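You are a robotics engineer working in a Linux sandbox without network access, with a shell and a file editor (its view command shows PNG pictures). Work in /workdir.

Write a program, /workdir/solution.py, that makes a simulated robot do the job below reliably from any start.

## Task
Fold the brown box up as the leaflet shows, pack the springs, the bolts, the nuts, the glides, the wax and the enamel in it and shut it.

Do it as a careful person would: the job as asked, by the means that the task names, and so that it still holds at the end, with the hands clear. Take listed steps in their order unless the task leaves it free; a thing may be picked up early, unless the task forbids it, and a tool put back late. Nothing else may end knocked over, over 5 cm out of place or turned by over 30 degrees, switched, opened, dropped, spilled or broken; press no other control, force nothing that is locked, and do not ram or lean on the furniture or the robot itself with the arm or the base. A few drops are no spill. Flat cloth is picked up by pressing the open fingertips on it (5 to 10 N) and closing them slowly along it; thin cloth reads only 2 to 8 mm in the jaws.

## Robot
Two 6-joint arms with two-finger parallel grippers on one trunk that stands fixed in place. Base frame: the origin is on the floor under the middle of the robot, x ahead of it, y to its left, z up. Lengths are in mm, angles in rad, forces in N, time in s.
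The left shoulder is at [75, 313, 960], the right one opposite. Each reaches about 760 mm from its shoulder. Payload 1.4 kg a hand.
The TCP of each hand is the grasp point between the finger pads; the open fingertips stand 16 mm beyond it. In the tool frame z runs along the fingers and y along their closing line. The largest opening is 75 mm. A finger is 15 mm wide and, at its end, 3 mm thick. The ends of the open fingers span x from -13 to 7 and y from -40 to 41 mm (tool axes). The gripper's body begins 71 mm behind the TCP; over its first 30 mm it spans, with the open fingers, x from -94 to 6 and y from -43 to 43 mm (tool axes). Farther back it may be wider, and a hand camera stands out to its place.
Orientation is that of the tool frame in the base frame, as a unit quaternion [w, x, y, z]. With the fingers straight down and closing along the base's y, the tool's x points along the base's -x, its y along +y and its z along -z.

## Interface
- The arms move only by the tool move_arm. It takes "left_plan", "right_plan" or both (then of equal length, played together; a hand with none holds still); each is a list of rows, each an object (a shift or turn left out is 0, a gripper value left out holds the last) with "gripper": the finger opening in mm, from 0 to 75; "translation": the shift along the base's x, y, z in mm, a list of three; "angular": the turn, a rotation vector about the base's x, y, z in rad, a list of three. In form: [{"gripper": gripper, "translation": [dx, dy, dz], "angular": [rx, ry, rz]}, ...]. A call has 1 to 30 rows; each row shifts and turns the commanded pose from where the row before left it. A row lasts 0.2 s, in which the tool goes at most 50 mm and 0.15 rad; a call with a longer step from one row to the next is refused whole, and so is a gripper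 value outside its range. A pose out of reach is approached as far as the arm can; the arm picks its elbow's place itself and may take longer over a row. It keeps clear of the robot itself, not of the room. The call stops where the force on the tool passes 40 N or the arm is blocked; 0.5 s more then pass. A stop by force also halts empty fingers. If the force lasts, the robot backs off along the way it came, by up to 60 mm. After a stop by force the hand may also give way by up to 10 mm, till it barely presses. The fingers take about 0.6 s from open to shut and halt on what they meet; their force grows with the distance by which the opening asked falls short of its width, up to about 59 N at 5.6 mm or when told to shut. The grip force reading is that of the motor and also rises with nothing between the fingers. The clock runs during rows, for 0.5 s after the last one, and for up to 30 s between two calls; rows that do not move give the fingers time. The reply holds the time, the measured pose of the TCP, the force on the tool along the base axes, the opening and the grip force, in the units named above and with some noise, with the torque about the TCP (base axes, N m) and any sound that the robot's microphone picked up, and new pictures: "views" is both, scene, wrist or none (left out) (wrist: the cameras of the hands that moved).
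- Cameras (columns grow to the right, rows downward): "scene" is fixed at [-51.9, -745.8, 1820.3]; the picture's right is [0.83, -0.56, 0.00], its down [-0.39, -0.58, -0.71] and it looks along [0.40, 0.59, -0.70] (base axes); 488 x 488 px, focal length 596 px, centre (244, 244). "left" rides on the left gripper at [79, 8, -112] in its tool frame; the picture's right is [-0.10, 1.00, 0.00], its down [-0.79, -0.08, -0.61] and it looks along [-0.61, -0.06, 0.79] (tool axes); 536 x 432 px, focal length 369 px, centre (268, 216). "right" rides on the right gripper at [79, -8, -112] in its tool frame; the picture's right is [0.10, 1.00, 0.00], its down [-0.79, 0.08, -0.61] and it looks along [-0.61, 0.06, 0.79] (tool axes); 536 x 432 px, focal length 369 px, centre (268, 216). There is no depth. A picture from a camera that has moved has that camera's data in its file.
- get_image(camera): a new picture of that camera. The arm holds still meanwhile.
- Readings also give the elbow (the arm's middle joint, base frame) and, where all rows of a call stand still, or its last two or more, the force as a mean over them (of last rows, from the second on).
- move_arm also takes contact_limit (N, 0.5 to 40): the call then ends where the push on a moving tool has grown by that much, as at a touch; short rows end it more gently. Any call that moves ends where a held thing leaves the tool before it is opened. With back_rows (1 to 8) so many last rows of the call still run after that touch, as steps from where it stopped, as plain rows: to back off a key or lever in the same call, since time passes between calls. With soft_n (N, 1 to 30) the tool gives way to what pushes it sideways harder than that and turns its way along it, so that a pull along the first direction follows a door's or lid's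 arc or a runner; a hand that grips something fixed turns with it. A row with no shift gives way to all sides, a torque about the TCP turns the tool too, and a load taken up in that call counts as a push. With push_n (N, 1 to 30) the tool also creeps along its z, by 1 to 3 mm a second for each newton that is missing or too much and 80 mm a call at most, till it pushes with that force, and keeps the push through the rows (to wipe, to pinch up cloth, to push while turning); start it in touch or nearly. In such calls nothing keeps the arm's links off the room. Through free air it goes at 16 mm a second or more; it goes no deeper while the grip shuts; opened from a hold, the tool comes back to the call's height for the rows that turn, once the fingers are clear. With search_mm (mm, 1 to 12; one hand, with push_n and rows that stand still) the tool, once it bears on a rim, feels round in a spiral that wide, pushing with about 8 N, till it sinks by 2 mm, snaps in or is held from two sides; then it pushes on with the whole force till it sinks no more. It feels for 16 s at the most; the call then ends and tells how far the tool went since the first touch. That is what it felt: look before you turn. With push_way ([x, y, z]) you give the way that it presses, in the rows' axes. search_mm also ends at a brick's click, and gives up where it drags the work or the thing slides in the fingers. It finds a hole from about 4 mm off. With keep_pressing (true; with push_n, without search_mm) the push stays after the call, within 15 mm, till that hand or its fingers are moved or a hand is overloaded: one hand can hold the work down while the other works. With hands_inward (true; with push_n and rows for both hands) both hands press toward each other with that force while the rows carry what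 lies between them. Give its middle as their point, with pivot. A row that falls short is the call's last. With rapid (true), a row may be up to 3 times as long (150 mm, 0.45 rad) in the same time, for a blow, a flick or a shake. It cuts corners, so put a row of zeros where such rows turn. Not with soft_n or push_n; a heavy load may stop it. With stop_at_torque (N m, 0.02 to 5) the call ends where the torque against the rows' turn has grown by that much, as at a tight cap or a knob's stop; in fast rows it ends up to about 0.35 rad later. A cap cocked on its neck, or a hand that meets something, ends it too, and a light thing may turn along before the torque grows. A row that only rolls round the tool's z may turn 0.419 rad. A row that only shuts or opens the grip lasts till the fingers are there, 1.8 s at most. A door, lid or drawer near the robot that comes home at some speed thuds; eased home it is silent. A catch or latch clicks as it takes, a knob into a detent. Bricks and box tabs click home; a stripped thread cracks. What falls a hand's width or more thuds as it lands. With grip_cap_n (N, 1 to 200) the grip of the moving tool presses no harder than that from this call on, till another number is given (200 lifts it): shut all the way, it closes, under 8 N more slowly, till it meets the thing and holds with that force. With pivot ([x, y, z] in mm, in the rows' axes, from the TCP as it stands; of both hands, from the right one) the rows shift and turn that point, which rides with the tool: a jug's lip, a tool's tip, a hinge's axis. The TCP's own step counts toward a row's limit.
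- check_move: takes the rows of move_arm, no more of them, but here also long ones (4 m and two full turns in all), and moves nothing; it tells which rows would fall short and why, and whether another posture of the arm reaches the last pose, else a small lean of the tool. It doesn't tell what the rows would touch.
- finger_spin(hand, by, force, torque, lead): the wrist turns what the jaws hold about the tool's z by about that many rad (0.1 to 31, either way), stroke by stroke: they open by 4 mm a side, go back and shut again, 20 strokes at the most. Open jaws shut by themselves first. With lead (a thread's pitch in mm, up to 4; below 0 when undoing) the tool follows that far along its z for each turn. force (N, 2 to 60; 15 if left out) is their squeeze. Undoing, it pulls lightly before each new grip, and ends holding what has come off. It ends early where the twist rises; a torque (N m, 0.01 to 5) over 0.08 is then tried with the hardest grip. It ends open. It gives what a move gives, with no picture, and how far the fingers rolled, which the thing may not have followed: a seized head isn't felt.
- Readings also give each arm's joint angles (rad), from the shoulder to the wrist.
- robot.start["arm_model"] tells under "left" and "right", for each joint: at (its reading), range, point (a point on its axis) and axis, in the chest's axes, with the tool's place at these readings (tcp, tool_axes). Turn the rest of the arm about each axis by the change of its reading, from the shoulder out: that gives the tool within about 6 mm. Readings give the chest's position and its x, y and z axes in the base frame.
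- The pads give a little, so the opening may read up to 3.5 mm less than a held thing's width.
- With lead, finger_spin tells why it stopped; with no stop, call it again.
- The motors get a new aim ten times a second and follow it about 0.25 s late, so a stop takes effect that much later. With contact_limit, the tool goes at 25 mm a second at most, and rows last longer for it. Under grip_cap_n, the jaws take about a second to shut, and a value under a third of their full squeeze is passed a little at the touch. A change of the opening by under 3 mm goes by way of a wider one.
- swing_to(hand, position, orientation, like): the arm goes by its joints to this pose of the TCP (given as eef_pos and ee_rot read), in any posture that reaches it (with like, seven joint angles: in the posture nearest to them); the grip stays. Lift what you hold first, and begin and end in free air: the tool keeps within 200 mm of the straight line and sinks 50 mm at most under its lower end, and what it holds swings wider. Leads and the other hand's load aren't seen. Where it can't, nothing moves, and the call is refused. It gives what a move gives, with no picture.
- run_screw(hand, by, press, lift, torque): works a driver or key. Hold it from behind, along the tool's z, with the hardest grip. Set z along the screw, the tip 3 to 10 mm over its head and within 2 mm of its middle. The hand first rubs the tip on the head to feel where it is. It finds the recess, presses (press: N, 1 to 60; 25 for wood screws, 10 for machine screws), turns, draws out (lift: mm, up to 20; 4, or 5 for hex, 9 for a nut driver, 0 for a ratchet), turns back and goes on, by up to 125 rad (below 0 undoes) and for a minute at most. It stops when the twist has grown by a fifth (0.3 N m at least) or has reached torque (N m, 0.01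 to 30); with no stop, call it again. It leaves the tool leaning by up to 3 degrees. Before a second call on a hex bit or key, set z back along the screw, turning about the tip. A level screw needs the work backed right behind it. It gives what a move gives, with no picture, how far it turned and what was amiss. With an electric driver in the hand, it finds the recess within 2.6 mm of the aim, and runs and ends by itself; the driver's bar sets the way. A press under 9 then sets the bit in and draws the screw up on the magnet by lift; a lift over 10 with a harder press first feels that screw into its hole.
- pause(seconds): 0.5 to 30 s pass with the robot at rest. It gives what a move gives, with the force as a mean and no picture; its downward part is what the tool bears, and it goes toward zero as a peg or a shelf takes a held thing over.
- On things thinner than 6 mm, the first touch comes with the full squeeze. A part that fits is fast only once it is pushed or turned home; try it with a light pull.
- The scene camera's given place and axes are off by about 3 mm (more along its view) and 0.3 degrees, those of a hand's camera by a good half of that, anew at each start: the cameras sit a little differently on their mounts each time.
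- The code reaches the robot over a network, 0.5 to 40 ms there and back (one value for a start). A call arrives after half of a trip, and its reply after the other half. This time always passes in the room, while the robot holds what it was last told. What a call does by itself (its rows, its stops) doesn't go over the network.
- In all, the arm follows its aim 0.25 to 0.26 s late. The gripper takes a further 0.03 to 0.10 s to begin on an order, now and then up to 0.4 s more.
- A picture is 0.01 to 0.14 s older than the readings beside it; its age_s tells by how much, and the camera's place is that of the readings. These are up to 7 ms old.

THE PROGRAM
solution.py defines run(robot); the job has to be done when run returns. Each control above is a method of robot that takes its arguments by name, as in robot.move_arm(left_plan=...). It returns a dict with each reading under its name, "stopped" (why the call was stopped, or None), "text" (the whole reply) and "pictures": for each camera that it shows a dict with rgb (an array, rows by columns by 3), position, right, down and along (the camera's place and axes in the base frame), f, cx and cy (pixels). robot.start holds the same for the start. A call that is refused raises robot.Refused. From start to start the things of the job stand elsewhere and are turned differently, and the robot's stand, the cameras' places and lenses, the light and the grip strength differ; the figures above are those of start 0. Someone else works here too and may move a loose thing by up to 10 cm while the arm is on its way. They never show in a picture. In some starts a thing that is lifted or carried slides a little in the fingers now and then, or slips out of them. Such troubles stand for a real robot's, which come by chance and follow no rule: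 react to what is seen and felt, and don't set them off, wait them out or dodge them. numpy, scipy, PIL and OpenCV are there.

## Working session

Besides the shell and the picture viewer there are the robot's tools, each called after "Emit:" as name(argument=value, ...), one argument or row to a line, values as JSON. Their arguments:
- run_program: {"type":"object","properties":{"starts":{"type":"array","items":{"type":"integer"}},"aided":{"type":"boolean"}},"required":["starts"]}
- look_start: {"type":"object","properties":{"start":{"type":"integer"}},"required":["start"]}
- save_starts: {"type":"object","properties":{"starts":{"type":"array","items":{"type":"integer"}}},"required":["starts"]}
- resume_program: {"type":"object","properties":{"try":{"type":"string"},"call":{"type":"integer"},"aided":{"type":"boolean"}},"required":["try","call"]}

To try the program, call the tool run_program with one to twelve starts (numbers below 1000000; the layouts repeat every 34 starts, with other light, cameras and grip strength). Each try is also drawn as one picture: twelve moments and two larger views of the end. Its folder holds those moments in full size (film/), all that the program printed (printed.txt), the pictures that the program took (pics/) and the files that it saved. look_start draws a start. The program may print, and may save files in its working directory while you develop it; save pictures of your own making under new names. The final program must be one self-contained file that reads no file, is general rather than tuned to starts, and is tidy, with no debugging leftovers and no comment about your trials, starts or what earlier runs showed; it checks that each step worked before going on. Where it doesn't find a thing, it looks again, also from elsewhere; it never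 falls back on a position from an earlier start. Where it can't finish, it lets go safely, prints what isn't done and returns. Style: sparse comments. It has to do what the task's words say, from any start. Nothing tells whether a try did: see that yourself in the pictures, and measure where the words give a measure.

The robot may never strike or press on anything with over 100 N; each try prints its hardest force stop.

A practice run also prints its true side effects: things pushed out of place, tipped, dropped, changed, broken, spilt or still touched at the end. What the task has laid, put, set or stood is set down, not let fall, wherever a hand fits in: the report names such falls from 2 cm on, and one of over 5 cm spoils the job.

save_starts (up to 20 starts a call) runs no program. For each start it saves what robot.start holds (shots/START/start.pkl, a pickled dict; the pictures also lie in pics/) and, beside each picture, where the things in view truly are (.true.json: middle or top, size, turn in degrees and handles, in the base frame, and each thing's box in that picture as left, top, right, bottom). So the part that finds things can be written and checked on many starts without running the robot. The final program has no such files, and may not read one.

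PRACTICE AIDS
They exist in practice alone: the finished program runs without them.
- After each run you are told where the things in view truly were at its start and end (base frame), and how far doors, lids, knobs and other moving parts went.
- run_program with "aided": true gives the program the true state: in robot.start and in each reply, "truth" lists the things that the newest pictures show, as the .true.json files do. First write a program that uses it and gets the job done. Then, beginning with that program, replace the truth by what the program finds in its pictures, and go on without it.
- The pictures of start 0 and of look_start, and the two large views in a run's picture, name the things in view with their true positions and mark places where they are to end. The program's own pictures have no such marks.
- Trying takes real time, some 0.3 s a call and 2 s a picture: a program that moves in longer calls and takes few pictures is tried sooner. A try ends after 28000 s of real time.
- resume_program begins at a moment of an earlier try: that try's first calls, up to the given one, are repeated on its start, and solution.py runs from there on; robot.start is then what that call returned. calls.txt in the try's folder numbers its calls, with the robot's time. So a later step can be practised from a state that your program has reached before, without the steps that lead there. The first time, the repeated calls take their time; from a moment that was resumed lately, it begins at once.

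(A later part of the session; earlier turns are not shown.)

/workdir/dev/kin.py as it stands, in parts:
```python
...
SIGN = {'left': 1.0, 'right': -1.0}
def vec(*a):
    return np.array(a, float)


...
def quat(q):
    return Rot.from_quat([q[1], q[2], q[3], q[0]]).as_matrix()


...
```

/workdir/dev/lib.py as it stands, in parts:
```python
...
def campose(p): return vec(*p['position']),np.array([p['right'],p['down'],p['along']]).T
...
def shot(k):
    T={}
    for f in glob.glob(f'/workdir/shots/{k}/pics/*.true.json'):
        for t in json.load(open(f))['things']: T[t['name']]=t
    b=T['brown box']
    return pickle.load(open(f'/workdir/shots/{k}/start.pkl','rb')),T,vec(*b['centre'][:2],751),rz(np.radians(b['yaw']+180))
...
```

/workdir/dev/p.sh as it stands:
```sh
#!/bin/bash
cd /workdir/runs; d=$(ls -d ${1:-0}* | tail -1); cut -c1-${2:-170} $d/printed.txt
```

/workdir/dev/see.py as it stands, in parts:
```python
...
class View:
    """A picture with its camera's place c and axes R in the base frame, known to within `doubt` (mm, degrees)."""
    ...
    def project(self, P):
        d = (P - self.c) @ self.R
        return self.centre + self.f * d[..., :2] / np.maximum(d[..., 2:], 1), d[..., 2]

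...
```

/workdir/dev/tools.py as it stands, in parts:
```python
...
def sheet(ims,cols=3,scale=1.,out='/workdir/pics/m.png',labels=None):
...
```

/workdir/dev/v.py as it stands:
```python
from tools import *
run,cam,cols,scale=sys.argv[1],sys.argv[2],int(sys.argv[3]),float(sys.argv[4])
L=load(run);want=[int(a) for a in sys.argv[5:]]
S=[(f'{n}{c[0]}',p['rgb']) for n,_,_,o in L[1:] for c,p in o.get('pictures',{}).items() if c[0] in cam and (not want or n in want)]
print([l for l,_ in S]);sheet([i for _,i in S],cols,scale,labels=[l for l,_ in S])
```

View /workdir/start0/pics/000_scene.png

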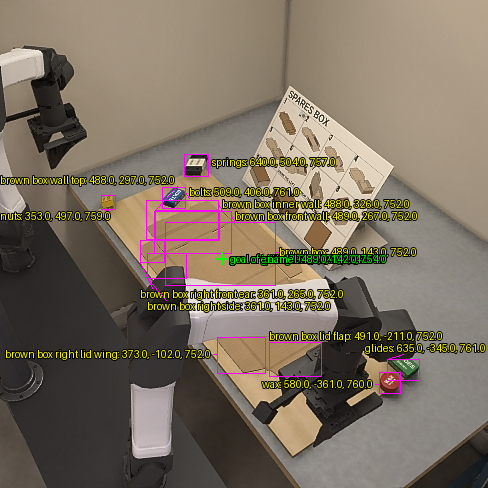

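```bash
cd /workdir/dev; ./p.sh 047 150 | grep -v "^[0-9]* [0-9.]* \(extra\|now\)" | head -150; tail -3 ../runs/047_start1/calls.txt
```

```text
raise far left room 14.1 place -30 z [ 11.9   0.  -55.8] x [ 0. -1.  0.] hold [-48.4  30.    3. ] [ 14.1   4.2 -55.1] [ 0.1 -1.  -0. ]
6 look [410.0, 52.0, 752.0] -180.0 0 {}
10 pre l at [163.5  29.8  10.3] err [ 1.8 -0.2  1.3] [-0.  -0.   0.2] push [ 0.5 -0.4 -1. ]
12 push l at [153.5  25.5   3.3] err [-1.2 -4.5  0.3] [-0.6 -0.5 -0.6] push [-9.7  1.3 -1.7]
13 11 l at [152.4  25.9   9.9] err [-1.1 -4.1 -2.9] [-0.4 -0.2 -0.3] push [-9.6  2.   4.3]
14 21 l at [152.   25.7  20. ] err [ 1.5 -4.3 -2.2] [-0.1 -0.5 -0.1] push [-10.1   1.7   4.9]
15 32 l at [145.8  25.9  30.1] err [-0.1 -4.1 -0.8] [-0.4 -0.3 -0.2] push [-10.5   1.7   3.4]
18 look [410.0, 52.0, 752.0] -180.0 0 {'far': 14.9}
== checkpoint far_up 20
raise near left room 11.0 place -30 z [ -5.8 -11.9 -55.4] x [-0.   1.  -0.2] hold [ 48.4 -60.    3. ] [ -9.8  33.7 -44.9] [-0.8 -0.5 -0.2]
25 look [410.0, 52.0, 752.0] -180.0 0 {}
29 pre l at [-160.5  -32.9   11.1] err [ 1.2 -2.9  2. ] [-0.2 -0.1  0.2] push [ 0.1 -0.3 -3.8]
31 push l at [-152.7  -26.9    2.1] err [ 2.   3.1 -1. ] [ 0.8 -0.4  0.3] push [ 8.4 -0.5 -1.5]
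32 11 l at [-151.1  -27.8   12.3] err [ 2.4  2.2 -0.6] [0.5 0.  0.2] push [ 7.8 -0.5  0.9]
33 21 l at [-148.4  -26.9   22.1] err [ 2.1  3.1 -0.2] [ 0.7 -0.2 -0. ] push [ 7.5 -0.6 -0.6]
34 32 l at [-142.2  -27.8   32.1] err [3.6 2.2 1.1] [ 0.8 -0.6  0.1] push [ 6.5 -1.  -2.9]
37 look [410.0, 53.0, 752.0] -180.0 0 {'near': 16.0}
== checkpoint near_up 39
over far left room 13.8 place -60 z [  7.9   0.  -56.4] x [ 0. -1.  0.] hold [-48.4  60.    3. ] [ 25.3   8.7 -50.3] [ 0.2 -1.  -0.1]
46 look [410.0, 54.0, 752.0] 180.0 0 {}
47 pre l at [164.6  58.   17. ] err [ 2.3 -2.   2.3] [-0.4 -0.3 -0.3] push [ 0.4 -0.2 -1.3]
   short 17.7   short 10.4   short 11.5   short 8.965 dwelt 141.5 l at [88.1 60.1 15.1] err [17.7  0.1  7.6] [ 0.2 -4.1  0.7] push [-4.5  1.  -7.2]
66 look [411.0, 54.0, 752.0] -180.0 0 {'far': 140.5, 'far front ear': -13.2}
68 look [411.0, 54.0, 752.0] -180.0 0 {'far': 84.2, 'far front ear': -2.7}
== checkpoint far_over 70
over near left room 9.9 place 0 z [  0.  -11.9 -55.8] x [ 0.   1.  -0.2] hold [ 23.4 -30.    3. ] [-14.9  39.  -38.9] [-0.2 -0.7 -0.7]
75 look [412.0, 54.0, 752.0] -180.0 0 {'far back ear': -2.6}
76 pre l at [-163.1   -0.1   15.5] err [-1.1 -0.1 -0.2] [-0.1  0.2  0. ] push [ 0.3 -0.   0. ]
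   short 13.6   short 11.6   short 8.8   short 4.094 dwelt 154.0 l at [-79.2   5.3  14.6] err [-8.7  5.3  5.5] [1.  2.  0.3] push [  6.2  -0.4 -13.6]
95 look [413.0, 54.0, 752.0] -180.0 0 {'near': 147.0, 'near front ear': -28.3, 'near back ear': -28.2}
97 look [413.0, 54.0, 752.0] -180.0 0 {'near': 87.6, 'near front ear': -13.3, 'near back ear': -13.3}
== checkpoint near_over 99
ear far front ear left room 15.0 z [ -0.  -14.8 -55.1] x [-0.  -1.   0.3] contact 36.339308579317986 18.084322563201454 hold [-40.  -0.   3.] [ 14.3  
105 look [413.0, 54.0, 752.0] -180.0 0 {}
106 pre l at [120.  138.7  48.6] err [ 1.  -1.5  2.1] [ 0.1 -0.  -0.1] push [ 0.2  0.  -0.1]
107 over l at [74.4 51.4 21.5] err [ 4.3 -2.   3.4] [-0.6 -1.  -0.2] push [ 0.9 -1.3 -1.9]
109 look [414.0, 54.0, 752.0] -180.0 0 {'far': 81.8, 'far front ear': 144.9}
111 look [414.0, 54.0, 752.0] -180.0 0 {'far': 79.5, 'far front ear': 86.4}
== checkpoint ear1 113
ear near back ear right room 15.0 z [  0.   14.8 -55.1] x [-0.9  0.5  0.1] contact 33.375884146971984 15.85597101744888 hold [ 0. 40.  3.] [ -2.6 -14.
119 look [414.0, 54.0, 752.0] -180.0 0 {}
121 pre r at [-129.5 -144.6   40.8] err [-3.6 -1.4 -2.8] [-0.2  0.4 -0.2] push [ 0.4 -2.5  6.3]
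123 over r at [-76.7 -53.8  13.2] err [-7.1  0.2 -2.7] [0.7 0.9 0.3] push [ 0.1 -1.8  3.7]
125 look [414.0, 54.0, 752.0] -180.0 0 {'near': 84.4, 'near back ear': 148.8}
127 look [414.0, 54.0, 752.0] -180.0 0 {'near': 83.5, 'near back ear': 88.9}
== checkpoint ear2 129
ear near front ear left room 15.0 z [  0.  -14.8 -55.1] x [-0.5 -0.8  0.2] contact 36.99748995174839 17.911660208787765 hold [  0. -40.   3.] [ 14.7  
135 look [414.0, 54.0, 752.0] -180.0 0 {}
136 pre l at [-130.9  147.8   39.2] err [-1.1 -0.5  0.8] [ 0.3 -0.1 -0.3] push [0.1 0.1 0.9]
138 over l at [-78.3  55.5  18.6] err [-6.  -0.5  0.7] [-0.3  1.1 -0.6] push [-0.3 -0.4  0.1]
140 look [414.0, 54.0, 752.0] -180.0 0 {'near front ear': 146.3}
142 look [414.0, 54.0, 752.0] -179.0 0 {'near front ear': 87.3}
== checkpoint ear3 144
ear far back ear right room 13.0 z [ 20.2  20.2 -49.4] x [-0.8  0.5 -0.1] contact 39.02641172805758 21.226870897541232 hold [ 0. 40.  3.] [  0.   0. -
151 look [414.0, 54.0, 752.0] -179.0 0 {}
152 pre r at [ 119.  -152.    37.9] err [-2.6 -0.5 -0.5] [ 0.1  0.6 -0.2] push [ 0.4  0.2 -0.5]
154 over r at [ 74.3 -58.8  21.5] err [-1.7  0.1  0.3] [ 0.7 -0.  -0.1] push [ 0.8  0.5 -1. ]
156 look [414.0, 54.0, 752.0] -179.0 0 {'far': 80.6, 'far back ear': 144.9}
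158 look [414.0, 54.0, 752.0] -179.0 0 {'far': 79.6, 'far back ear': 86.4}
== checkpoint ear4 160
seat far left 15 [82.7 95.2 57. ] [72.1 95.2 52.2]
163 seated l at [71.4 95.7 53. ] err [-0.6  0.5  0.8] [ 0.4  0.1 -0.7] push [ 0.1 -0.  -6. ]
164 look [414.0, 54.0, 752.0] -179.0 0 {'far': 92.0, 'far front ear': 82.4}
166 look [414.0, 54.0, 752.0] -179.0 0 {'far': 84.7, 'far front ear': 83.5}
== checkpoint seat1 166
seat near left 15 [-79.7 -93.9  56. ] [-72.  -93.9  52.2]
170 seated l at [-70.6 -93.7  52.4] err [1.4 0.2 0.2] [-0.1  0.  -0.3] push [-0.1 -0.1 -4.8]
171 look [414.0, 54.0, 752.0] -179.0 0 {'near': 91.9}
173 look [414.0, 54.0, 752.0] -179.0 0 {'near': 88.2}
== checkpoint seat2 173
raise front left room 14.9 place 0 z [  0.    6.  -56.7] x [-1.  0.  0.] hold [  0.  -43.7   3. ] [ 20.4  17.3 -50.3] [-0.9  0.1 -0.3]
180 look [414.0, 54.0, 752.0] -179.0 0 {}
181 pre l at [  2.3 212.7  10.4] err [ 2.3 -0.1  1.4] [ 0.2  0.  -0.5] push [-0.1  0.  -2.6]
183 push l at [  1.5 204.1   3.6] err [ 1.5 -1.7  0.6] [-0.  -0.3 -0.7] push [-0.2 -6.9 -4.6]
184 12 l at [  2.4 200.2  28.8] err [ 2.4 -2.9  3.1] [-0.3  0.1 -1. ] push [-0.1 -4.7 -6.1]
185 24 l at [  2.  190.7  49.9] err [ 2.  -5.   2.5] [-0.9  0.3 -0.3] push [ 0.1 -3.1 -5.3]
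186 36 l at [  6.7 163.5  60.6] err [  6.7 -20.5  -6.5] [-4.6 -1.9  1.1] push [-0.5  1.3 -4.6]
188 look [414.0, 54.0, 752.0] -179.0 0 {'front': 3.9, 'top': -1.4, 'inner': -1.0}
190 pre l at [  1.  212.5  14.8] err [ 1.  -0.1  0.6] [ 0.1 -0.2 -0.2] push [-0.1  0.  -1.1]
192 push l at [  2.8 203.6   9.4] err [ 2.8 -2.   1.2] [-0.1 -0.1 -0.6] push [-0.1 -6.8 -5.6]
193 14 l at [  2.7 199.4  32.6] err [ 2.7 -2.9  3.5] [ 0.   0.1 -0.8] push [-0.1 -4.5 -6.8]
194 25 l at [  2.5 190.5  51.9] err [ 2.5 -4.5  3. ] [-0.7  0.1 -0.5] push [-0.1 -3.1 -6. ]
195 36 l at [  1.3 178.9  68.9] err [ 1.3 -5.1  1.9] [-0.7  0.  -0.4] push [-0.2 -2.3 -5.1]
198 look [414.0, 54.0, 752.0] -179.0 0 {'front': 11.1, 'top': 0.8, 'inner': 0.9}
== checkpoint inner_up 200
front left room 12.3 z [  0.   -9.9 -56.1] x [-1.  0.  0.] [  0.  204.2  22.8] hold [  0. -45.   3.] [ 20.5  17.2 -50.3] [-0.9  0.1 -0.3]
206 look [414.0, 54.0, 752.0] -179.0 0 {}
207 pre l at [  2.5 213.7  23.2] err [2.5 0.5 0.4] [ 0.3 -0.1 -0.3] push [ 0.1 -0.5 -0.9]
  STOP stopped in row 3 (left hand): the held thing left the tool; the comman []
240 shut l at [-4.3 95.8 59.4] err [-4.3 -2.   4.4] [-1.4  1.1  0.3] push [ 0.7  2.2 -4.2]
241 look [415.0, 55.0, 752.0] -179.0 0 {'front': 90.5, 'top': 87.3, 'inner': 74.1, 'near': 90.0, 'near front ear': 90.2, 'far': 89.4, 'far front ear':
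242 rolled 9.3 l at [-5.2 97.5 58.4] err [-5.2 -0.3  3.4] [-0.6  1.3 -0. ] push [ 0.8  0.5 -3.9]
243 look [415.0, 55.0, 752.0] -179.0 0 {'top': 70.1, 'inner': 110.0, 'near': 88.7, 'far': 88.3}
245 look [415.0, 55.0, 752.0] -179.0 0 {'top': 74.2, 'inner': 106.0}
   HEARD 246 heard click, click
246 down l at [-4.7 98.  49.5] err [-4.7  0.2  2.5] [-0.9  1.5 -0.2] push [ 1.   0.6 -3.2]
247 look [415.0, 55.0, 752.0] -179.0 0 {'top': 80.9, 'inner': 99.5}
254 press l at [-0.5 92.9 55. ] err [-0.5 -0.  -1.5] [-0.1  0.1 -0.3] push [ -0.    0.2 -13. ]
255 look [415.0, 55.0, 752.0] -179.0 0 {'top': 85.5, 'inner': 93.7}
257 look [415.0, 55.0, 752.0] -179.0 0 {}
== checkpoint front 259
raise far wing right room 13.6 place 0 z [ 11.9   0.  -55.8] x [ 0. -1.  0.] hold [ -28.  -255.     3.3] [ 14.4 -22.6 -50.3] [ 0.3  0.9 -0.3]
267 look [415.0, 56.0, 753.0] -179.0 0 {}
271 pre r at [ 147.5 -254.7    9.3] err [-1.9  0.3 -0.3] [-0.   0.3 -0.1] push [ 0.2 -0.2 -0.3]
273 push r at [ 141.3 -252.7    4. ] err [-1.1  2.3  0.4] [ 0.3 -0.6 -0.1] push [-9.4 -0.7 -4.1]
274 11 r at [ 142.  -252.3   11. ] err [ 0.7  2.7 -0.8] [ 0.3 -0.5  0.1] push [-8.3 -0.4  0. ]
275 21 r at [ 140.9 -251.9   19.4] err [ 2.2  3.1 -0.4] [ 0.3 -0.5  0.1] push [-8.3 -0.3  0. ]
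276 32 r at [ 133.2 -253.2   27.9] err [-1.5  1.8  0.8] [ 0.1 -0.5  0.3] push [-7.3 -0.9 -2.8]
279 look [415.0, 56.0, 752.0] -179.0 0 {'far wing': 16.0}
== checkpoint wing1_up 281
raise near wing right room 7.6 place 0 z [ -5.8  11.9 -55.4] x [0.  1.  0.2] hold [   3. -255.    3.] [ -0.  -41.7 -38.9] [-1.   0.1 -0.1]
288 look [414.0, 56.0, 753.0] -179.0 0 {}
290 pre r at [-151.  -254.4    7.6] err [-1.6  0.6 -1.2] [-0.2  0.3 -0.1] push [ 0.6 -2.5  5.9]
292 push r at [-144.4 -257.     4. ] err [-1.9 -2.   1.2] [-1.   0.2  0.1] push [ 9.   2.2 -6.3]
293 11 r at [-141.8 -256.7   13.2] err [-0.5 -1.7  1.9] [-0.8  0.   0. ] push [ 7.9  3.2 -5.8]
294 21 r at [-141.1 -256.8   19.8] err [-2.3 -1.8  0.4] [-0.8 -0.2  0.1] push [8.  0.8 0.1]
295 32 r at [-136.3 -256.8   27.2] err [-1.6 -1.8  0.4] [-0.5 -0.1  0.1] push [ 7.7  0.8 -0.4]
298 look [415.0, 57.0, 752.0] -179.0 0 {'near wing': 16.2}
== checkpoint wing2_up 300
raise flap right room 14.3 place 0 z [  0.   -6.  -56.7] x [-1.  0.  0.] hold [   0.  -207.5    2.8] [ 25.5  -8.  -50.3] [-0.7 -0.6 -0.3]
305 look [415.0, 57.0, 752.0] -179.0 0 {}
308 pre r at [  -0.9 -384.4    8.5] err [-0.9  0.6  0.5] [0.1 0.1 0. ] push [-0.1 -0.2 -0.6]
310 push r at [  -0.7 -374.6    3.4] err [-0.7  3.4  1.4] [0.3 0.4 0.4] push [-0.1  8.3 -5.5]
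311 10 r at [  -0.4 -373.9   11.5] err [-0.4  3.1  0.9] [ 0.4 -0.   0.4] push [-0.2  7.5 -1.8]
312 21 r at [  -1.4 -370.4   20.7] err [-1.4  4.   1.9] [0.6 0.3 0.4] push [-0.3  6.3 -3.8]
313 32 r at [  -1.6 -365.7   28.9] err [-1.6  4.6  2.5] [0.7 0.4 0.4] push [-0.3  5.  -4.7]
316 look [415.0, 58.0, 752.0] -179.0 0 {'flap': 15.9}
== checkpoint flap_up 318
over far wing right room 12.1 place 0 z [  7.9   0.  -56.4] x [0. 1. 0.] hold [ -28.  -255.     2.9] [ 18.9 -29.5 -44.9] [ 0.3  0.9 -0.4]
324 look [416.0, 58.0, 753.0] -179.0 0 {}
328 pre r at [ 146.3 -253.8   11.2] err [-3.8  1.2 -2.1] [-0.1  0.6 -0. ] push [-0.1 -0.4  2.1]
   short 9.7   short -2.8   short 3.2   short -9.8346 dwelt 159.0 r at [  64.9 -258.7   15.8] err [-6.5 -3.7 -0.9] [-1.4  0.9 -0.6] push [-1.8 -0.3 -3
347 look [416.0, 58.0, 753.0] -179.0 0 {'far wing': 160.6}
349 look [416.0, 58.0, 753.0] -179.0 0 {'far wing': 98.5}
== checkpoint wing1_over 351
over near wing right room 7.4 place 0 z [  0.   0. -57.] x [0. 1. 0.] hold [  28.  -255.     2.7] [  1.5 -41.7 -38.9] [-0.6  0.5 -0.6]
358 look [416.0, 59.0, 753.0] -179.0 0 {}
362 pre r at [-151.3 -255.8   13.5] err [-1.2 -0.8  0.1] [-0.1 -0.  -0.3] push [-0.   0.4 -1.6]
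   short 9.7   short 0.3   short -0.3   short -0.4380 dwelt 156.5 r at [ -70.3 -255.8   14.9] err [ 1.1 -0.8  0.9] [-0.1 -1.  -0.2] push [ 3.   1.2 -4
381 look [417.0, 59.0, 753.0] -179.0 0 {'near wing': 157.8}
383 look [417.0, 59.0, 753.0] -179.0 0 {'near wing': 94.7}
== checkpoint wing2_over 385
over flap right room 13.7 place 0 z [  0.   0. -57.] x [-1.  0.  0.] hold [   0.  -207.5    2.8] [  9.  -11.7 -55.1] [-0.8 -0.6 -0. ]
392 look [417.0, 59.0, 752.0] -179.0 0 {}
395 pre r at [   0.5 -385.5   12.6] err [ 0.5  0.2 -0.4] [ 0.1 -0.  -0.1] push [ 0.1 -0.1  0.3]
   short 8.2   short -1.6   short -0.9   short 0.4413 dwelt 129.8 r at [   1.  -315.3   25.7] err [1.  1.5 1.3] [-0.2 -1.2 -0.2] push [ 0.5  2.3 -2.8]
414 look [416.0, 60.0, 752.0] -179.0 0 {'flap': 127.6}
416 look [416.0, 60.0, 752.0] -179.0 0 {'flap': 75.5}
== checkpoint flap_over 418
416 1145.9 s move_arm
417 1148.5 s move_arm
418 1151.4 s move_arm
```

```bash
cd /workdir/dev; ./p.sh 051 200; cat ../runs/051_start1/calls.txt | tail -3; python3 - <<'E'
from lib import *
for k in range(20):
    S,T,O,F=shot(k)
    print(k,O[:2],' '.join(f"{n[:3]}{(F.T@(vec(*T[n]['centre'])-O)).round().astype(int).tolist()}y{T[n]['yaw']:.0f}t{T[n]['tilt']}" for n in ITEMS if n in T))
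E
```

```text
422 look [414.0, 59.0, 753.0] -180.0 0 {'top': 86.6, 'flap': 74.0, 'near': 91.2, 'near wing': 1.0, 'far back ear': 87.2, 'far wing': 96.3}
raise near wing right room 6.1 place 30 z [ -5.8  11.9 -55.4] x [0.  1.  0.2] hold [ -17.  -225.     2.9] [  0.6 -41.7 -38.9] [-1.   0.1 -0.1]
427 look [414.0, 59.0, 752.0] -180.0 0 {}
429 pre r at [-151.6 -226.1    8.4] err [-2.3 -1.1 -1.1] [-0.   0.4 -0.2] push [ 0.1 -0.8  1.9]
431 push r at [-138.4 -225.6    4.3] err [ 4.  -0.6  0.8] [-0.1 -0.  -0.1] push [ 8.7  2.6 -8.7]
432 11 r at [-139.  -225.6   11.7] err [ 2.2 -0.6  0. ] [-0.3 -0.4  0.1] push [ 7.8  0.8 -0.8]
433 22 r at [-136.7 -226.3   18.3] err [ 1.9 -1.3 -1.2] [-0.5 -0.1 -0.2] push [7.9 0.5 0.1]
434 32 r at [-132.5 -226.2   26. ] err [ 2.2 -1.2 -0.7] [-0.3 -0.4  0.1] push [ 7.3  1.  -0.9]
437 look [414.0, 61.0, 753.0] -179.0 0 {'near wing': 14.7}
over near wing right room 7.4 place 0 z [  0.   0. -57.] x [0. 1. 0.] hold [  28.  -255.     2.9] [  1.5 -41.7 -38.9] [-0.6  0.5 -0.6]
445 look [414.0, 61.0, 753.0] -180.0 0 {}
446 pre r at [-151.  -253.6   11.3] err [-0.7  1.4 -1.2] [ 0.3  0.2 -0. ] push [ 0.  -2.   6.7]
448 28 now 43 extra [0. 0. 0.] r at [-133.5 -252.8   21.5] err [4.4 2.2 0.3] [ 0.2 -0.9  0.1] push [ 4.5 -0.8  3. ]
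449 56 now 60 extra [-0.7 -0.3  0. ] r at [-121.1 -253.2   37.6] err [ 2.6  1.8 -0.5] [ 0.3 -0.6 -0.1] push [ 3.8 -1.7  4.4]
450 73 now 78 extra [-1.1 -0.6  0. ] r at [-108.4 -253.1   44.3] err [ 3.3  1.9 -0.1] [ 0.2 -0.2  0.2] push [ 3.6 -1.4  2. ]
451 91 now 89 extra [-1.5 -0.9  0. ] r at [ -99.6 -252.9   46.9] err [-2.   2.1  0.1] [0.2 1.2 0.3] push [ 3.5 -1.3  0.2]
452 102 now 93 extra [-1.3 -1.2  0. ] r at [ -96.1 -252.9   47.6] err [-6.7  2.1  1.4] [0.5 1.9 0.2] push [ 3.8 -1.  -4.6]
453 106 now 103 extra [-0.3 -1.5  0. ] r at [ -90.3 -253.    36.5] err [-1.6  2.   0.7] [0.5 0.9 0.1] push [ 3.8 -1.7 -2.6]
454 116 now 115 extra [-0.  -1.8  0. ] r at [ -83.7 -254.    33. ] err [-0.2  1.   0.9] [0.1 0.7 0. ] push [ 3.7 -1.4 -4. ]
455 128 now 119 extra [ 0.  -2.  -1.3] r at [ -85.3 -256.4   26.1] err [-6.4 -1.4 -0.7] [-0.6  1.6  0.4] push [ 3.7 -1.4 -3.5]
456 132 now 125 extra [ 1.  -1.8 -0.3] r at [ -82.1 -256.4   25.7] err [-4.2 -1.4  0.5] [-0.7  1.5  0.4] push [ 4.6 -0.5 -5.7]
457 138 now 138 extra [ 1.6 -1.5 -1.1] r at [ -75.6 -256.5   22.5] err [-0.  -1.5 -0.6] [-0.7  0.6  0.3] push [ 4.3 -0.9 -3.3]
458 151 now 152 extra [ 1.6 -1.3 -0.3] r at [ -71.  -256.7   17. ] err [-0.  -1.7 -0.3] [-0.8  0.5  0.1] push [ 3.4 -0.5 -3.4]
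460 156 now 156 extra [ 1.6 -1.1  0.2] r at [ -69.4 -256.6   15.2] err [ 0.4 -1.6  0.1] [-0.8  0.4  0.2] push [ 3.2 -0.1 -3.8]
462 156 now 156 extra [ 1.5 -0.8  0. ] r at [ -69.3 -256.7   15.4] err [ 0.5 -1.7  0.3] [-0.7  0.3  0.1] push [ 3.1  0.2 -4.4]
464 156 now 157 extra [ 1.5 -0.6 -0.4] r at [ -69.  -256.7   15.1] err [ 0.8 -1.7 -0. ] [-0.7  0.2  0.1] push [ 3.   0.3 -4.1]
466 156 now 158 extra [ 1.3 -0.3 -0.4] r at [ -67.6 -256.    15.1] err [ 2.2 -1.   0. ] [-0.7  0.1  0.3] push [ 2.8  0.5 -3.5]
466 dwelt 157.7 r at [ -67.6 -256.    15.1] err [ 2.2 -1.   0. ] [-0.7  0.1  0.3] push [ 2.8  0.5 -3.5]
467 look [415.0, 61.0, 752.0] -179.0 0 {'near wing': 153.9}
469 look [415.0, 60.0, 753.0] -179.0 0 {'near wing': 92.2}
== checkpoint redo 471
front hold 15 [ 0.  92.5 56.6] [  0.  -24.1 -51.7] [-1.  0.  0.]
beside 15.0
477 look [415.0, 60.0, 752.0] -179.0 0 {'front': 90.5, 'inner': 92.5, 'far front ear': 90.9}
480 pre r at [ -97.6 -260.9   30.4] err [-1.8  1.1 -1.8] [ 0.1 -0.   0.5] push [-0.2  0.2  2.3]
grip 2.8
482 lift r at [ -96.5 -228.1  110.7] err [-0.7 -3.7 -0.4] [-1.3  0.2 -0.3] push [0.  1.2 1.3]
483 look [414.0, 59.0, 758.0] -179.0 3 {'lid': 8.2}
484 lift r at [ -97.6 -161.   161. ] err [-1.6 -8.5  0.8] [-2.4  0.2 -0.3] push [-0.2  2.   0.6]
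485 look [414.0, 59.0, 757.0] -179.0 3 {'near wing': 91.1}
490 look [413.0, 58.0, 752.0] -179.0 0 {'lid': -2.6}
== checkpoint lift 490
front hold 15 [ 0.  92.5 56.6] [  0.  -24.1 -51.7] [-1.  0.  0.]
beside 15.0
493 pre r at [  31.1 -328.2   30.2] err [-0.9  1.4 -2.5] [-0.2  0.4  0.3] push [ 0.2 -2.1  2.2]
494 50 r at [  33.  -247.8  182.4] err [1.  1.4 1.4] [ 0.7 -0.3  0.2] push [-0.   0.4 -0.1]
495 look [413.0, 57.0, 752.0] -179.0 0 {'back': 43.4, 'lid': 7.9}
496 110 r at [  4.7 -71.8 115.7] err [-1.3  4.8  1.8] [1.2 0.4 0.2] push [ 0.4 -0.  -0.2]
497 look [413.0, 57.0, 752.0] -179.0 0 {'back': 90.5, 'lid': 21.1, 'near back ear': 90.1, 'far back ear': 90.0}
498 140 r at [  5.5 -45.3  97.7] err [-0.5  4.   1.5] [ 0.5 -0.   0.1] push [ 0.3 -0.8 -0.9]
499 look [413.0, 57.0, 752.0] -179.0 0 {'lid': 50.2}
500 156 r at [  5.7 -39.7  84. ] err [-0.3  2.7  3.6] [ 0.6 -0.1  0.3] push [ 0.3  0.8 -3.1]
501 look [413.0, 57.0, 752.0] -179.0 0 {'lid': 63.1, 'flap': 74.5}
503 161 r at [  5.8 -37.6  75.5] err [-0.2  2.8 -0. ] [ 0.2 -0.1 -0.1] push [ 0.2 -1.4 -1.2]
504 look [413.0, 57.0, 752.0] -179.0 0 {'front': 89.5, 'lid': 72.3}
506 in r at [  5.8 -35.6  75.4] err [-0.2  4.7 -0.1] [-0.   0.1  0.1] push [0.5 4.2 0.2]
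506 in l at [-3.3 76.3 90. ] err [-3.3 -1.4  1.9] [-0.9  0.4 -0.3] push [ 0.3 -6.8 -2. ]
507 look [413.0, 59.0, 752.0] -179.0 0 {'back': 88.3, 'lid': 74.4, 'flap': 108.5}
508 in r at [  7.3 -34.8  73. ] err [1.3 4.3 1.4] [-0.1 -0.3  0.2] push [ 0.8  5.8 -0.8]
508 in l at [-4.5 77.4 76.4] err [-4.5 -4.1  0.5] [-1.8  0.5  0.1] push [ 0.2 -5.2 -0. ]
509 look [414.0, 60.0, 752.0] -179.0 0 {'back': 86.5, 'lid': 80.1, 'flap': 105.6}
510 in r at [  5.5 -34.5  68.3] err [-0.5  3.6  0.3] [-0.1  0.2  0.1] push [ 0.7  5.4 -0.7]
510 in l at [-4.5 78.7 67.1] err [-4.5 -5.4  2. ] [-1.9  0.7  0.1] push [ 0.4 -5.4 -1.1]
511 look [414.0, 60.0, 752.0] -179.0 0 {'lid': 83.1, 'flap': 102.4}
513 look [415.0, 61.0, 752.0] -179.0 0 {'lid': 84.9, 'flap': 91.6}
514 shut r at [  6.3 -36.2  56.2] err [0.3 0.4 0.1] [-0.1  0.  -0.1] push [ 0.2 -0.1 -8. ]
515 look [415.0, 61.0, 752.0] -179.0 0 {'back': 87.8, 'lid': 94.0, 'flap': 85.8, 'far wing': 95.3}
516 press l at [-1.9 73.1 53.3] err [-1.9  3.1 -2.8] [-0.   0.1 -0.1] push [0.  0.2 0.3]
517 look [415.0, 61.0, 752.0] -179.0 0 {}
520 look [415.0, 60.0, 752.0] -179.0 0 {}
522 look [415.0, 60.0, 752.0] -179.0 0 {}
524 look [415.0, 60.0, 752.0] -179.0 0 {}
== checkpoint shut 524
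522 1434.5 s move_arm
523 1445.1 s pause
524 1445.9 s move_arm
0 [489. 143.] spr[151, 361, 6]y-135t10 bol[20, 263, 10]y-152t0 nut[-136, 354, 8]y-113t23 gli[146, -488, 10]y-88t0 wax[91, -504, 9]y8t0 ena[193, -408, 6]y-92t85
1 [410.  52.] spr[71, 357, 7]y53t10 bol[86, 251, 10]y-168t0 nut[-104, 324, 9]y-105t0 gli[29, -553, -1]y39t0 wax[-83, -549, -2]y58t0 ena[-181, -402, 5]y42t29
2 [460. 152.] spr[-34, 345, 8]y17t0 bol[145, 363, 7]y-128t13 nut[-166, 227, 9]y12t0 gli[-165, -471, 10]y-150t0 wax[98, -555, -2]y-175t0 ena[-66, -499, 9]y178t0
3 [501.  48.] spr[131, 320, 8]y-161t0 bol[-115, 382, 4]y101t11 nut[-188, -8, 4]y102t20 gli[-141, -461, 10]y-78t0 wax[-58, -524, 5]y-141t22 ena[25, -440, 9]y175t0
4 [410.  52.] spr[59, 342, 8]y-120t0 bol[-157, 368, 6]y-37t13 nut[-160, 202, 9]y14t0 gli[139, -463, 10]y41t0 wax[-28, -556, -2]y65t0 ena[-145, -443, 9]y177t0
5 [448. 120.] spr[110, 353, 7]y59t11 bol[-16, 373, 5]y-153t12 nut[-149, 346, 9]y158t0 gli[180, -378, 7]y49t16 wax[-2, -523, 5]y175t25 ena[-147, -467, 9]y86t0
6 [448. 172.] spr[120, 341, 8]y-126t0 bol[-159, 271, 10]y-122t0 nut[-142, 343, 9]y1t0 gli[166, -372, 10]y15t0 wax[-15, -415, 9]y-169t0 ena[-130, -568, -2]y173t0
7 [360.  38.] spr[164, 342, 8]y-98t0 bol[9, 369, 5]y153t13 nut[-177, 210, 8]y-155t24 gli[-73, -407, 10]y-173t0 wax[-118, -535, -2]y-29t0 ena[-4, -472, 9]y-13t0
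8 [410.  14.] spr[66, 309, 8]y179t0 bol[-140, 231, 10]y-9t0 nut[134, 371, -2]y78t0 wax[-137, -365, 9]y66t0 ena[12, -520, 6]y163t38
9 [510.  47.] spr[138, 288, 8]y-41t0 bol[-145, 220, 10]y-21t0 nut[-18, 348, 9]y104t0 gli[109, -504, 10]y-139t0 wax[-35, -418, 9]y-54t0 ena[-181, -326, 4]y14t25
10 [410.  52.] spr[189, 277, 5]y-173t9 bol[-165, 368, 5]y-142t24 nut[59, 249, 9]y-115t0 gli[166, -391, 10]y64t0 wax[125, -519, 7]y179t32 ena[-73, -495, 9]y-54t0
11 [360. 102.] spr[135, 361, 6]y150t11 bol[-47, 366, 6]y-30t14 nut[47, 261, 9]y-55t0 gli[159, -502, 10]y-78t0 wax[-109, -553, -2]y-102t0 ena[-10, -499, 9]y17t0
12 [503.  51.] spr[-52, 316, 8]y10t0 bol[110, 359, 7]y166t20 nut[-151, 362, 6]y-15t30 gli[-102, -443, 10]y67t0 wax[12, -525, 5]y64t22 ena[-93, -524, 5]y-135t28
13 [460. 102.] spr[70, 378, 4]y61t7 bol[-59, 365, 6]y119t13 nut[-167, 222, 9]y-147t0 gli[30, -471, 10]y28t0 wax[-86, -543, -2]y167t0 ena[-184, -256, 4]y131t25
14 [449. 136.] spr[183, 318, 5]y-84t16 bol[-105, 380, 4]y-26t18 nut[-17, 260, 9]y150t0 gli[26, -585, -1]y-178t0 wax[-66, -420, 9]y105t0 ena[115, -579, -2]y119t0
15 [460. 102.] spr[80, 332, 8]y36t0 bol[-164, 342, 10]y-61t0 nut[-131, 199, 9]y-177t0 gli[168, -370, 10]y-26t0 wax[43, -446, 9]y-153t0 ena[-182, -374, 4]y-176t27
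16 [410.  52.] spr[-26, 364, 4]y6t15 bol[-127, 290, 10]y-69t0 nut[132, 345, 9]y-100t0 gli[104, -443, 10]y158t0 wax[-152, -537, -2]y-131t0 ena[-178, -425, 6]y-51t37
17 [360. 152.] spr[182, 297, 6]y46t10 bol[-25, 380, 4]y-101t11 nut[37, 367, 5]y-64t15 gli[-158, -396, 10]y-145t0 wax[20, -448, 9]y-117t0 ena[50, -546, -2]y-58t0
18 [497. 150.] spr[154, 317, 8]y-81t0 bol[-47, 384, -1]y-51t0 nut[-148, 332, 9]y125t0 gli[154, -520, 8]y-178t37 wax[-91, -442, 9]y-10t0 ena[-100, -535, -2]y-147t0
19 [461.  96.] spr[141, 330, 8]y-43t0 bol[167, 210, 10]y38t0 nut[-166, 269, 9]y116t0 gli[45, -417, 10]y14t0 wax[-166, -387, 9]y-9t0 ena[147, -470, 9]y-114t0
```

```bash
cd /workdir/dev; python3 v.py 004_start11 lr 4 0.62 2 3 5 8 11 14 17 20 27 30 33 36 39 42 45 47
```

```text
['2l', '3l', '5l', '8l', '11l', '14l', '17l', '20l', '27r', '30r', '33r', '36r', '39r', '42r', '45r', '47r']
```

View /workdir/pics/m.png

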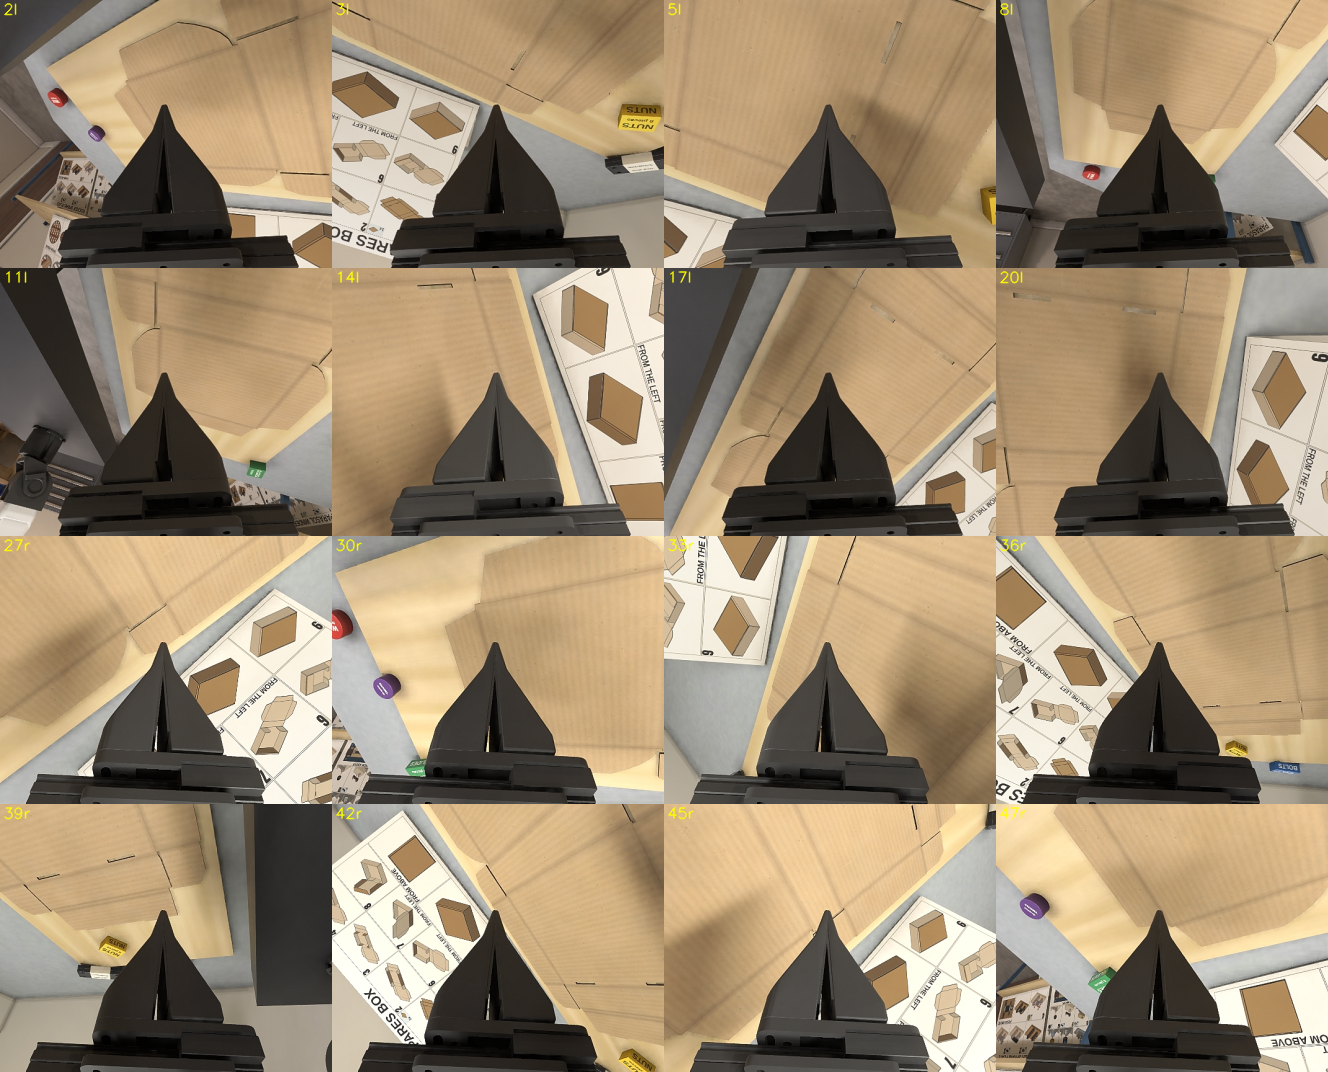

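```bash
cd /workdir/dev; cat > t19.py <<'E'
from lib import *
ims=[]
for k in range(20):
    S,T,O,F=shot(k)
    for s in SIGN:
        p=S['pictures'][s];v=View(p,*campose(p),(3,.3))
        P,R=vec(*S[s+'_eef_pos']),quat(S[s+'_ee_rot']);g=S[s+'_grip_width']
        if k<3: print(s,(R.T@(v.c-P)),p['f'],g)
        for m in (-1,1):
            uv=v.project(P+R@vec(6,m*(g/2+1.5),16))[0];u,w=uv.round().astype(int)
            c=cv2.resize(v.rgb[w-20:w+20,u-20:u+20],None,fx=3,fy=3,interpolation=cv2.INTER_NEAREST)
            cv2.circle(c,tuple(((uv-(u-20,w-20)+.5)*3).astype(int)),1,(255,0,0),-1);ims.append(c)
sheet(ims,12,1)
E
python3 t19.py
```

```text
left [  79.     7.5 -112.1] 368.7 74.9
right [  79.3   -7.8 -111.8] 368.7 75.1
left [  78.7    8.  -112.3] 368.7 74.9
right [  78.7   -8.  -111.8] 368.7 75.2
left [  79.1    7.6 -112.6] 368.7 75.3
right [  79.    -7.3 -111.7] 368.7 74.9
```

View /workdir/pics/m.png

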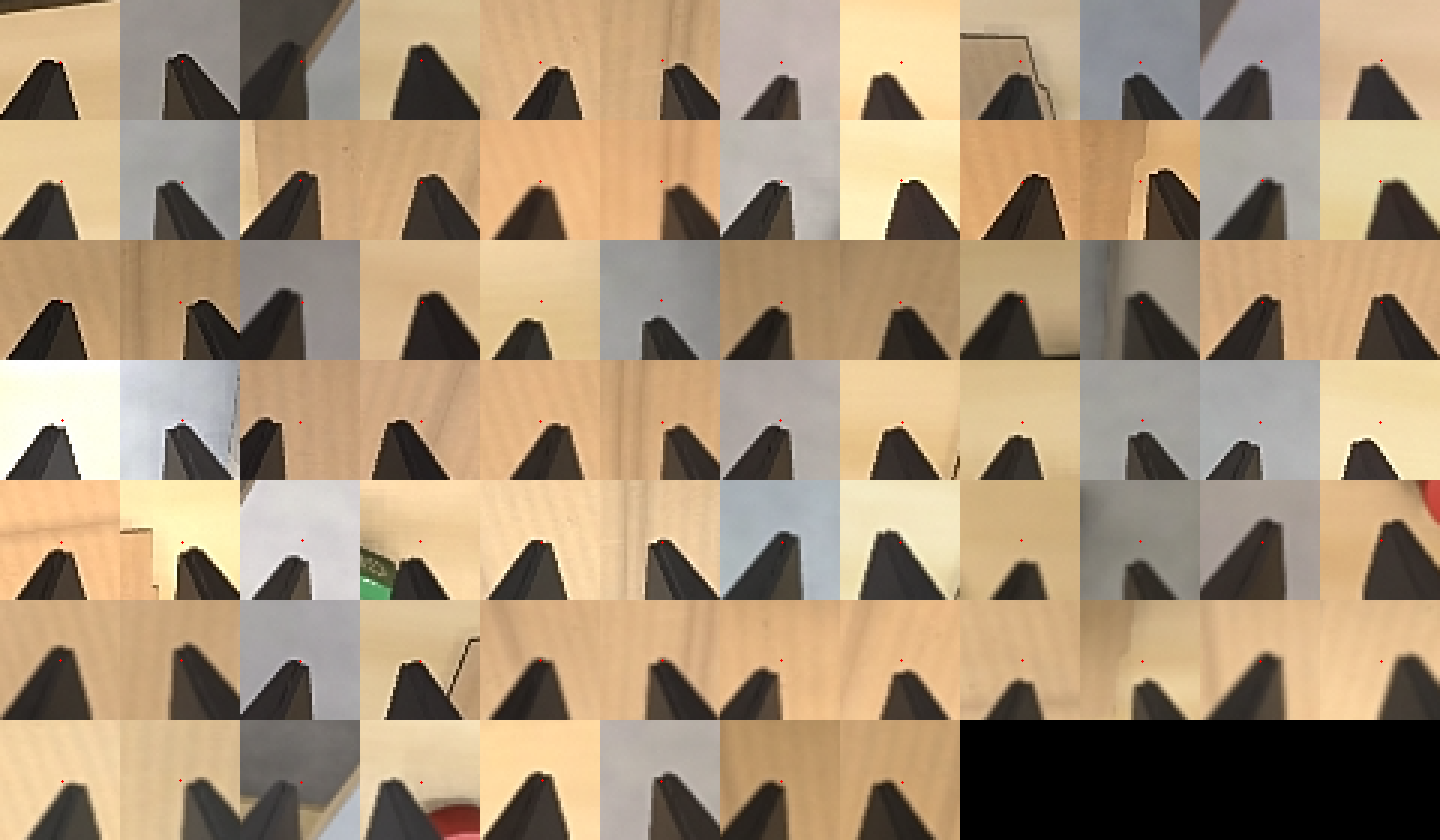

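```bash
cd /workdir/dev; cat >> see.py <<'E'


def fingertip(view, guess):
    """The apex of the dark finger near a pixel, or nan where it doesn't stand out."""
    u, v = np.rint(guess).astype(int) - 22
    grey = cv2.resize(view.rgb[v:v + 45, u:u + 45].mean(2).astype(np.float32), None, fx=4, fy=4)
    dark, light = np.percentile(grey, 4), np.percentile(grey[:24], 10)
    labels = cv2.connectedComponents((grey < (dark + light) / 2).astype(np.uint8))[1]
    rows, cols = np.nonzero(labels == np.bincount(labels[-1], labels[-1] > 0).argmax())
    cap = cols[rows < rows.min() + 10]
    if light < dark + 50 or np.ptp(cap) > 48:
        return np.full(2, np.nan)
    return (vec(cap.mean(), rows.min() - .5) + .5) / 4 - .5 + (u, v)
E
cat > t19.py <<'E'
from lib import *
D=[]
for k in range(20):
    S,T,O,F=shot(k)
    for s in SIGN:
        p=S['pictures'][s];v=View(p,*campose(p),(3,.3))
        P,R=vec(*S[s+'_eef_pos']),quat(S[s+'_ee_rot']);g=S[s+'_grip_width']
        uv=[v.project(P+R@vec(6,m*(g/2+1.5),16))[0] for m in (-1,1)]
        D.append(np.concatenate([fingertip(v,u)-u for u in uv]));print(k,s,D[-1])
D=np.array(D);print(np.nanmean(D,0),np.nanstd(D,0),np.nanmean(D[::2],0),np.nanmean(D[1::2],0),np.nanstd(D[:,1]-D[:,3]),np.nanstd(D[:,0]-D[:,2]),np.nanmean(D[:,0]-D[:,2]));print(p['right'],p['position'],S['left_joint angles'],S['left_ee_rot'])
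E
python3 t19.py
```

```text
0 left [ nan  nan -0.1 -2.5]
0 right [ nan  nan  0.5 -5.7]
1 left [5.3 1.8 5.3 1.2]
1 right [ 0.8  4.6 -5.5  3.5]
2 left [-0.7  3.8 -0.7  4. ]
2 right [ nan  nan -2.6  1.3]
3 left [-4.   0.  -3.6 -0.5]
3 right [ 1.  -3.2  3.3 -2.6]
4 left [-0.3  1.7  5.9  1.2]
4 right [-2.4 -0.2  3.7 -0.1]
5 left [ 4.5 -3.   7.8 -4.1]
5 right [ 2.2 -0.5  4.7 -0.4]
6 left [-1.1 -0.4  7.5 -0.9]
6 right [-5.7 -4.5  3.4 -3.5]
7 left [-4.1  5.6 -1.3  5.9]
7 right [-2.2  1.7  1.6  1.9]
8 left [-2.9 -3.  -0.2 -3.2]
8 right [ 1.3 -2.5  1.5 -3. ]
9 left [-3.2  1.4 -0.4  1.2]
9 right [-11.3  -1.7  -7.3  -0.4]
10 left [5.5 0.7 5.7 0.9]
10 right [-1.6  2.   nan  nan]
11 left [-1.2  4.1 -0.1  3.8]
11 right [-5.1  6.3 -5.3  5.5]
12 left [-0.8  2.1  3.8  1.6]
12 right [ -2.8   5.6 -20.3   0.6]
13 left [-0.7 -0.9  0.2 -0.9]
13 right [ 0.8 -3.7 -4.1 -3.8]
14 left [ 1.4  6.7 -0.4  6.4]
14 right [ 1.5 -7.8  4.7 -6.5]
15 left [ 0.  -4.7  2.4 -5.3]
15 right [-2.1 -0.6 19.5 -8.5]
16 left [ 0.  -0.3  0.2 -0.1]
16 right [-5.8  2.8  1.4  3.4]
17 left [-0.4  6.4  2.   6.5]
17 right [ 2.4 -2.8  9.3 -2.2]
18 left [ 3.8  0.4  6.7 -0.8]
18 right [ nan  nan -9.6 -0.9]
19 left [-0.9 -2.9  2.2 -2.6]
19 right [-3.4  0.  -5.7 -0.4]
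[-0.9  0.4  0.9 -0.3] [3.3 3.5 6.2 3.5] [0.  1.  2.1 0.6] [-1.9 -0.3 -0.3 -1.1] 1.6250084727118874 5.70915379940084 -2.2501841618617164
[-0.1  1.   0. ] [ 229.6 -136.4 1075.4] [-0.672, 0.093, 0.0, 1.796, 1.262, 1.574, -0.66] [-0.005, -0.006, 1.0, -0.002]
```

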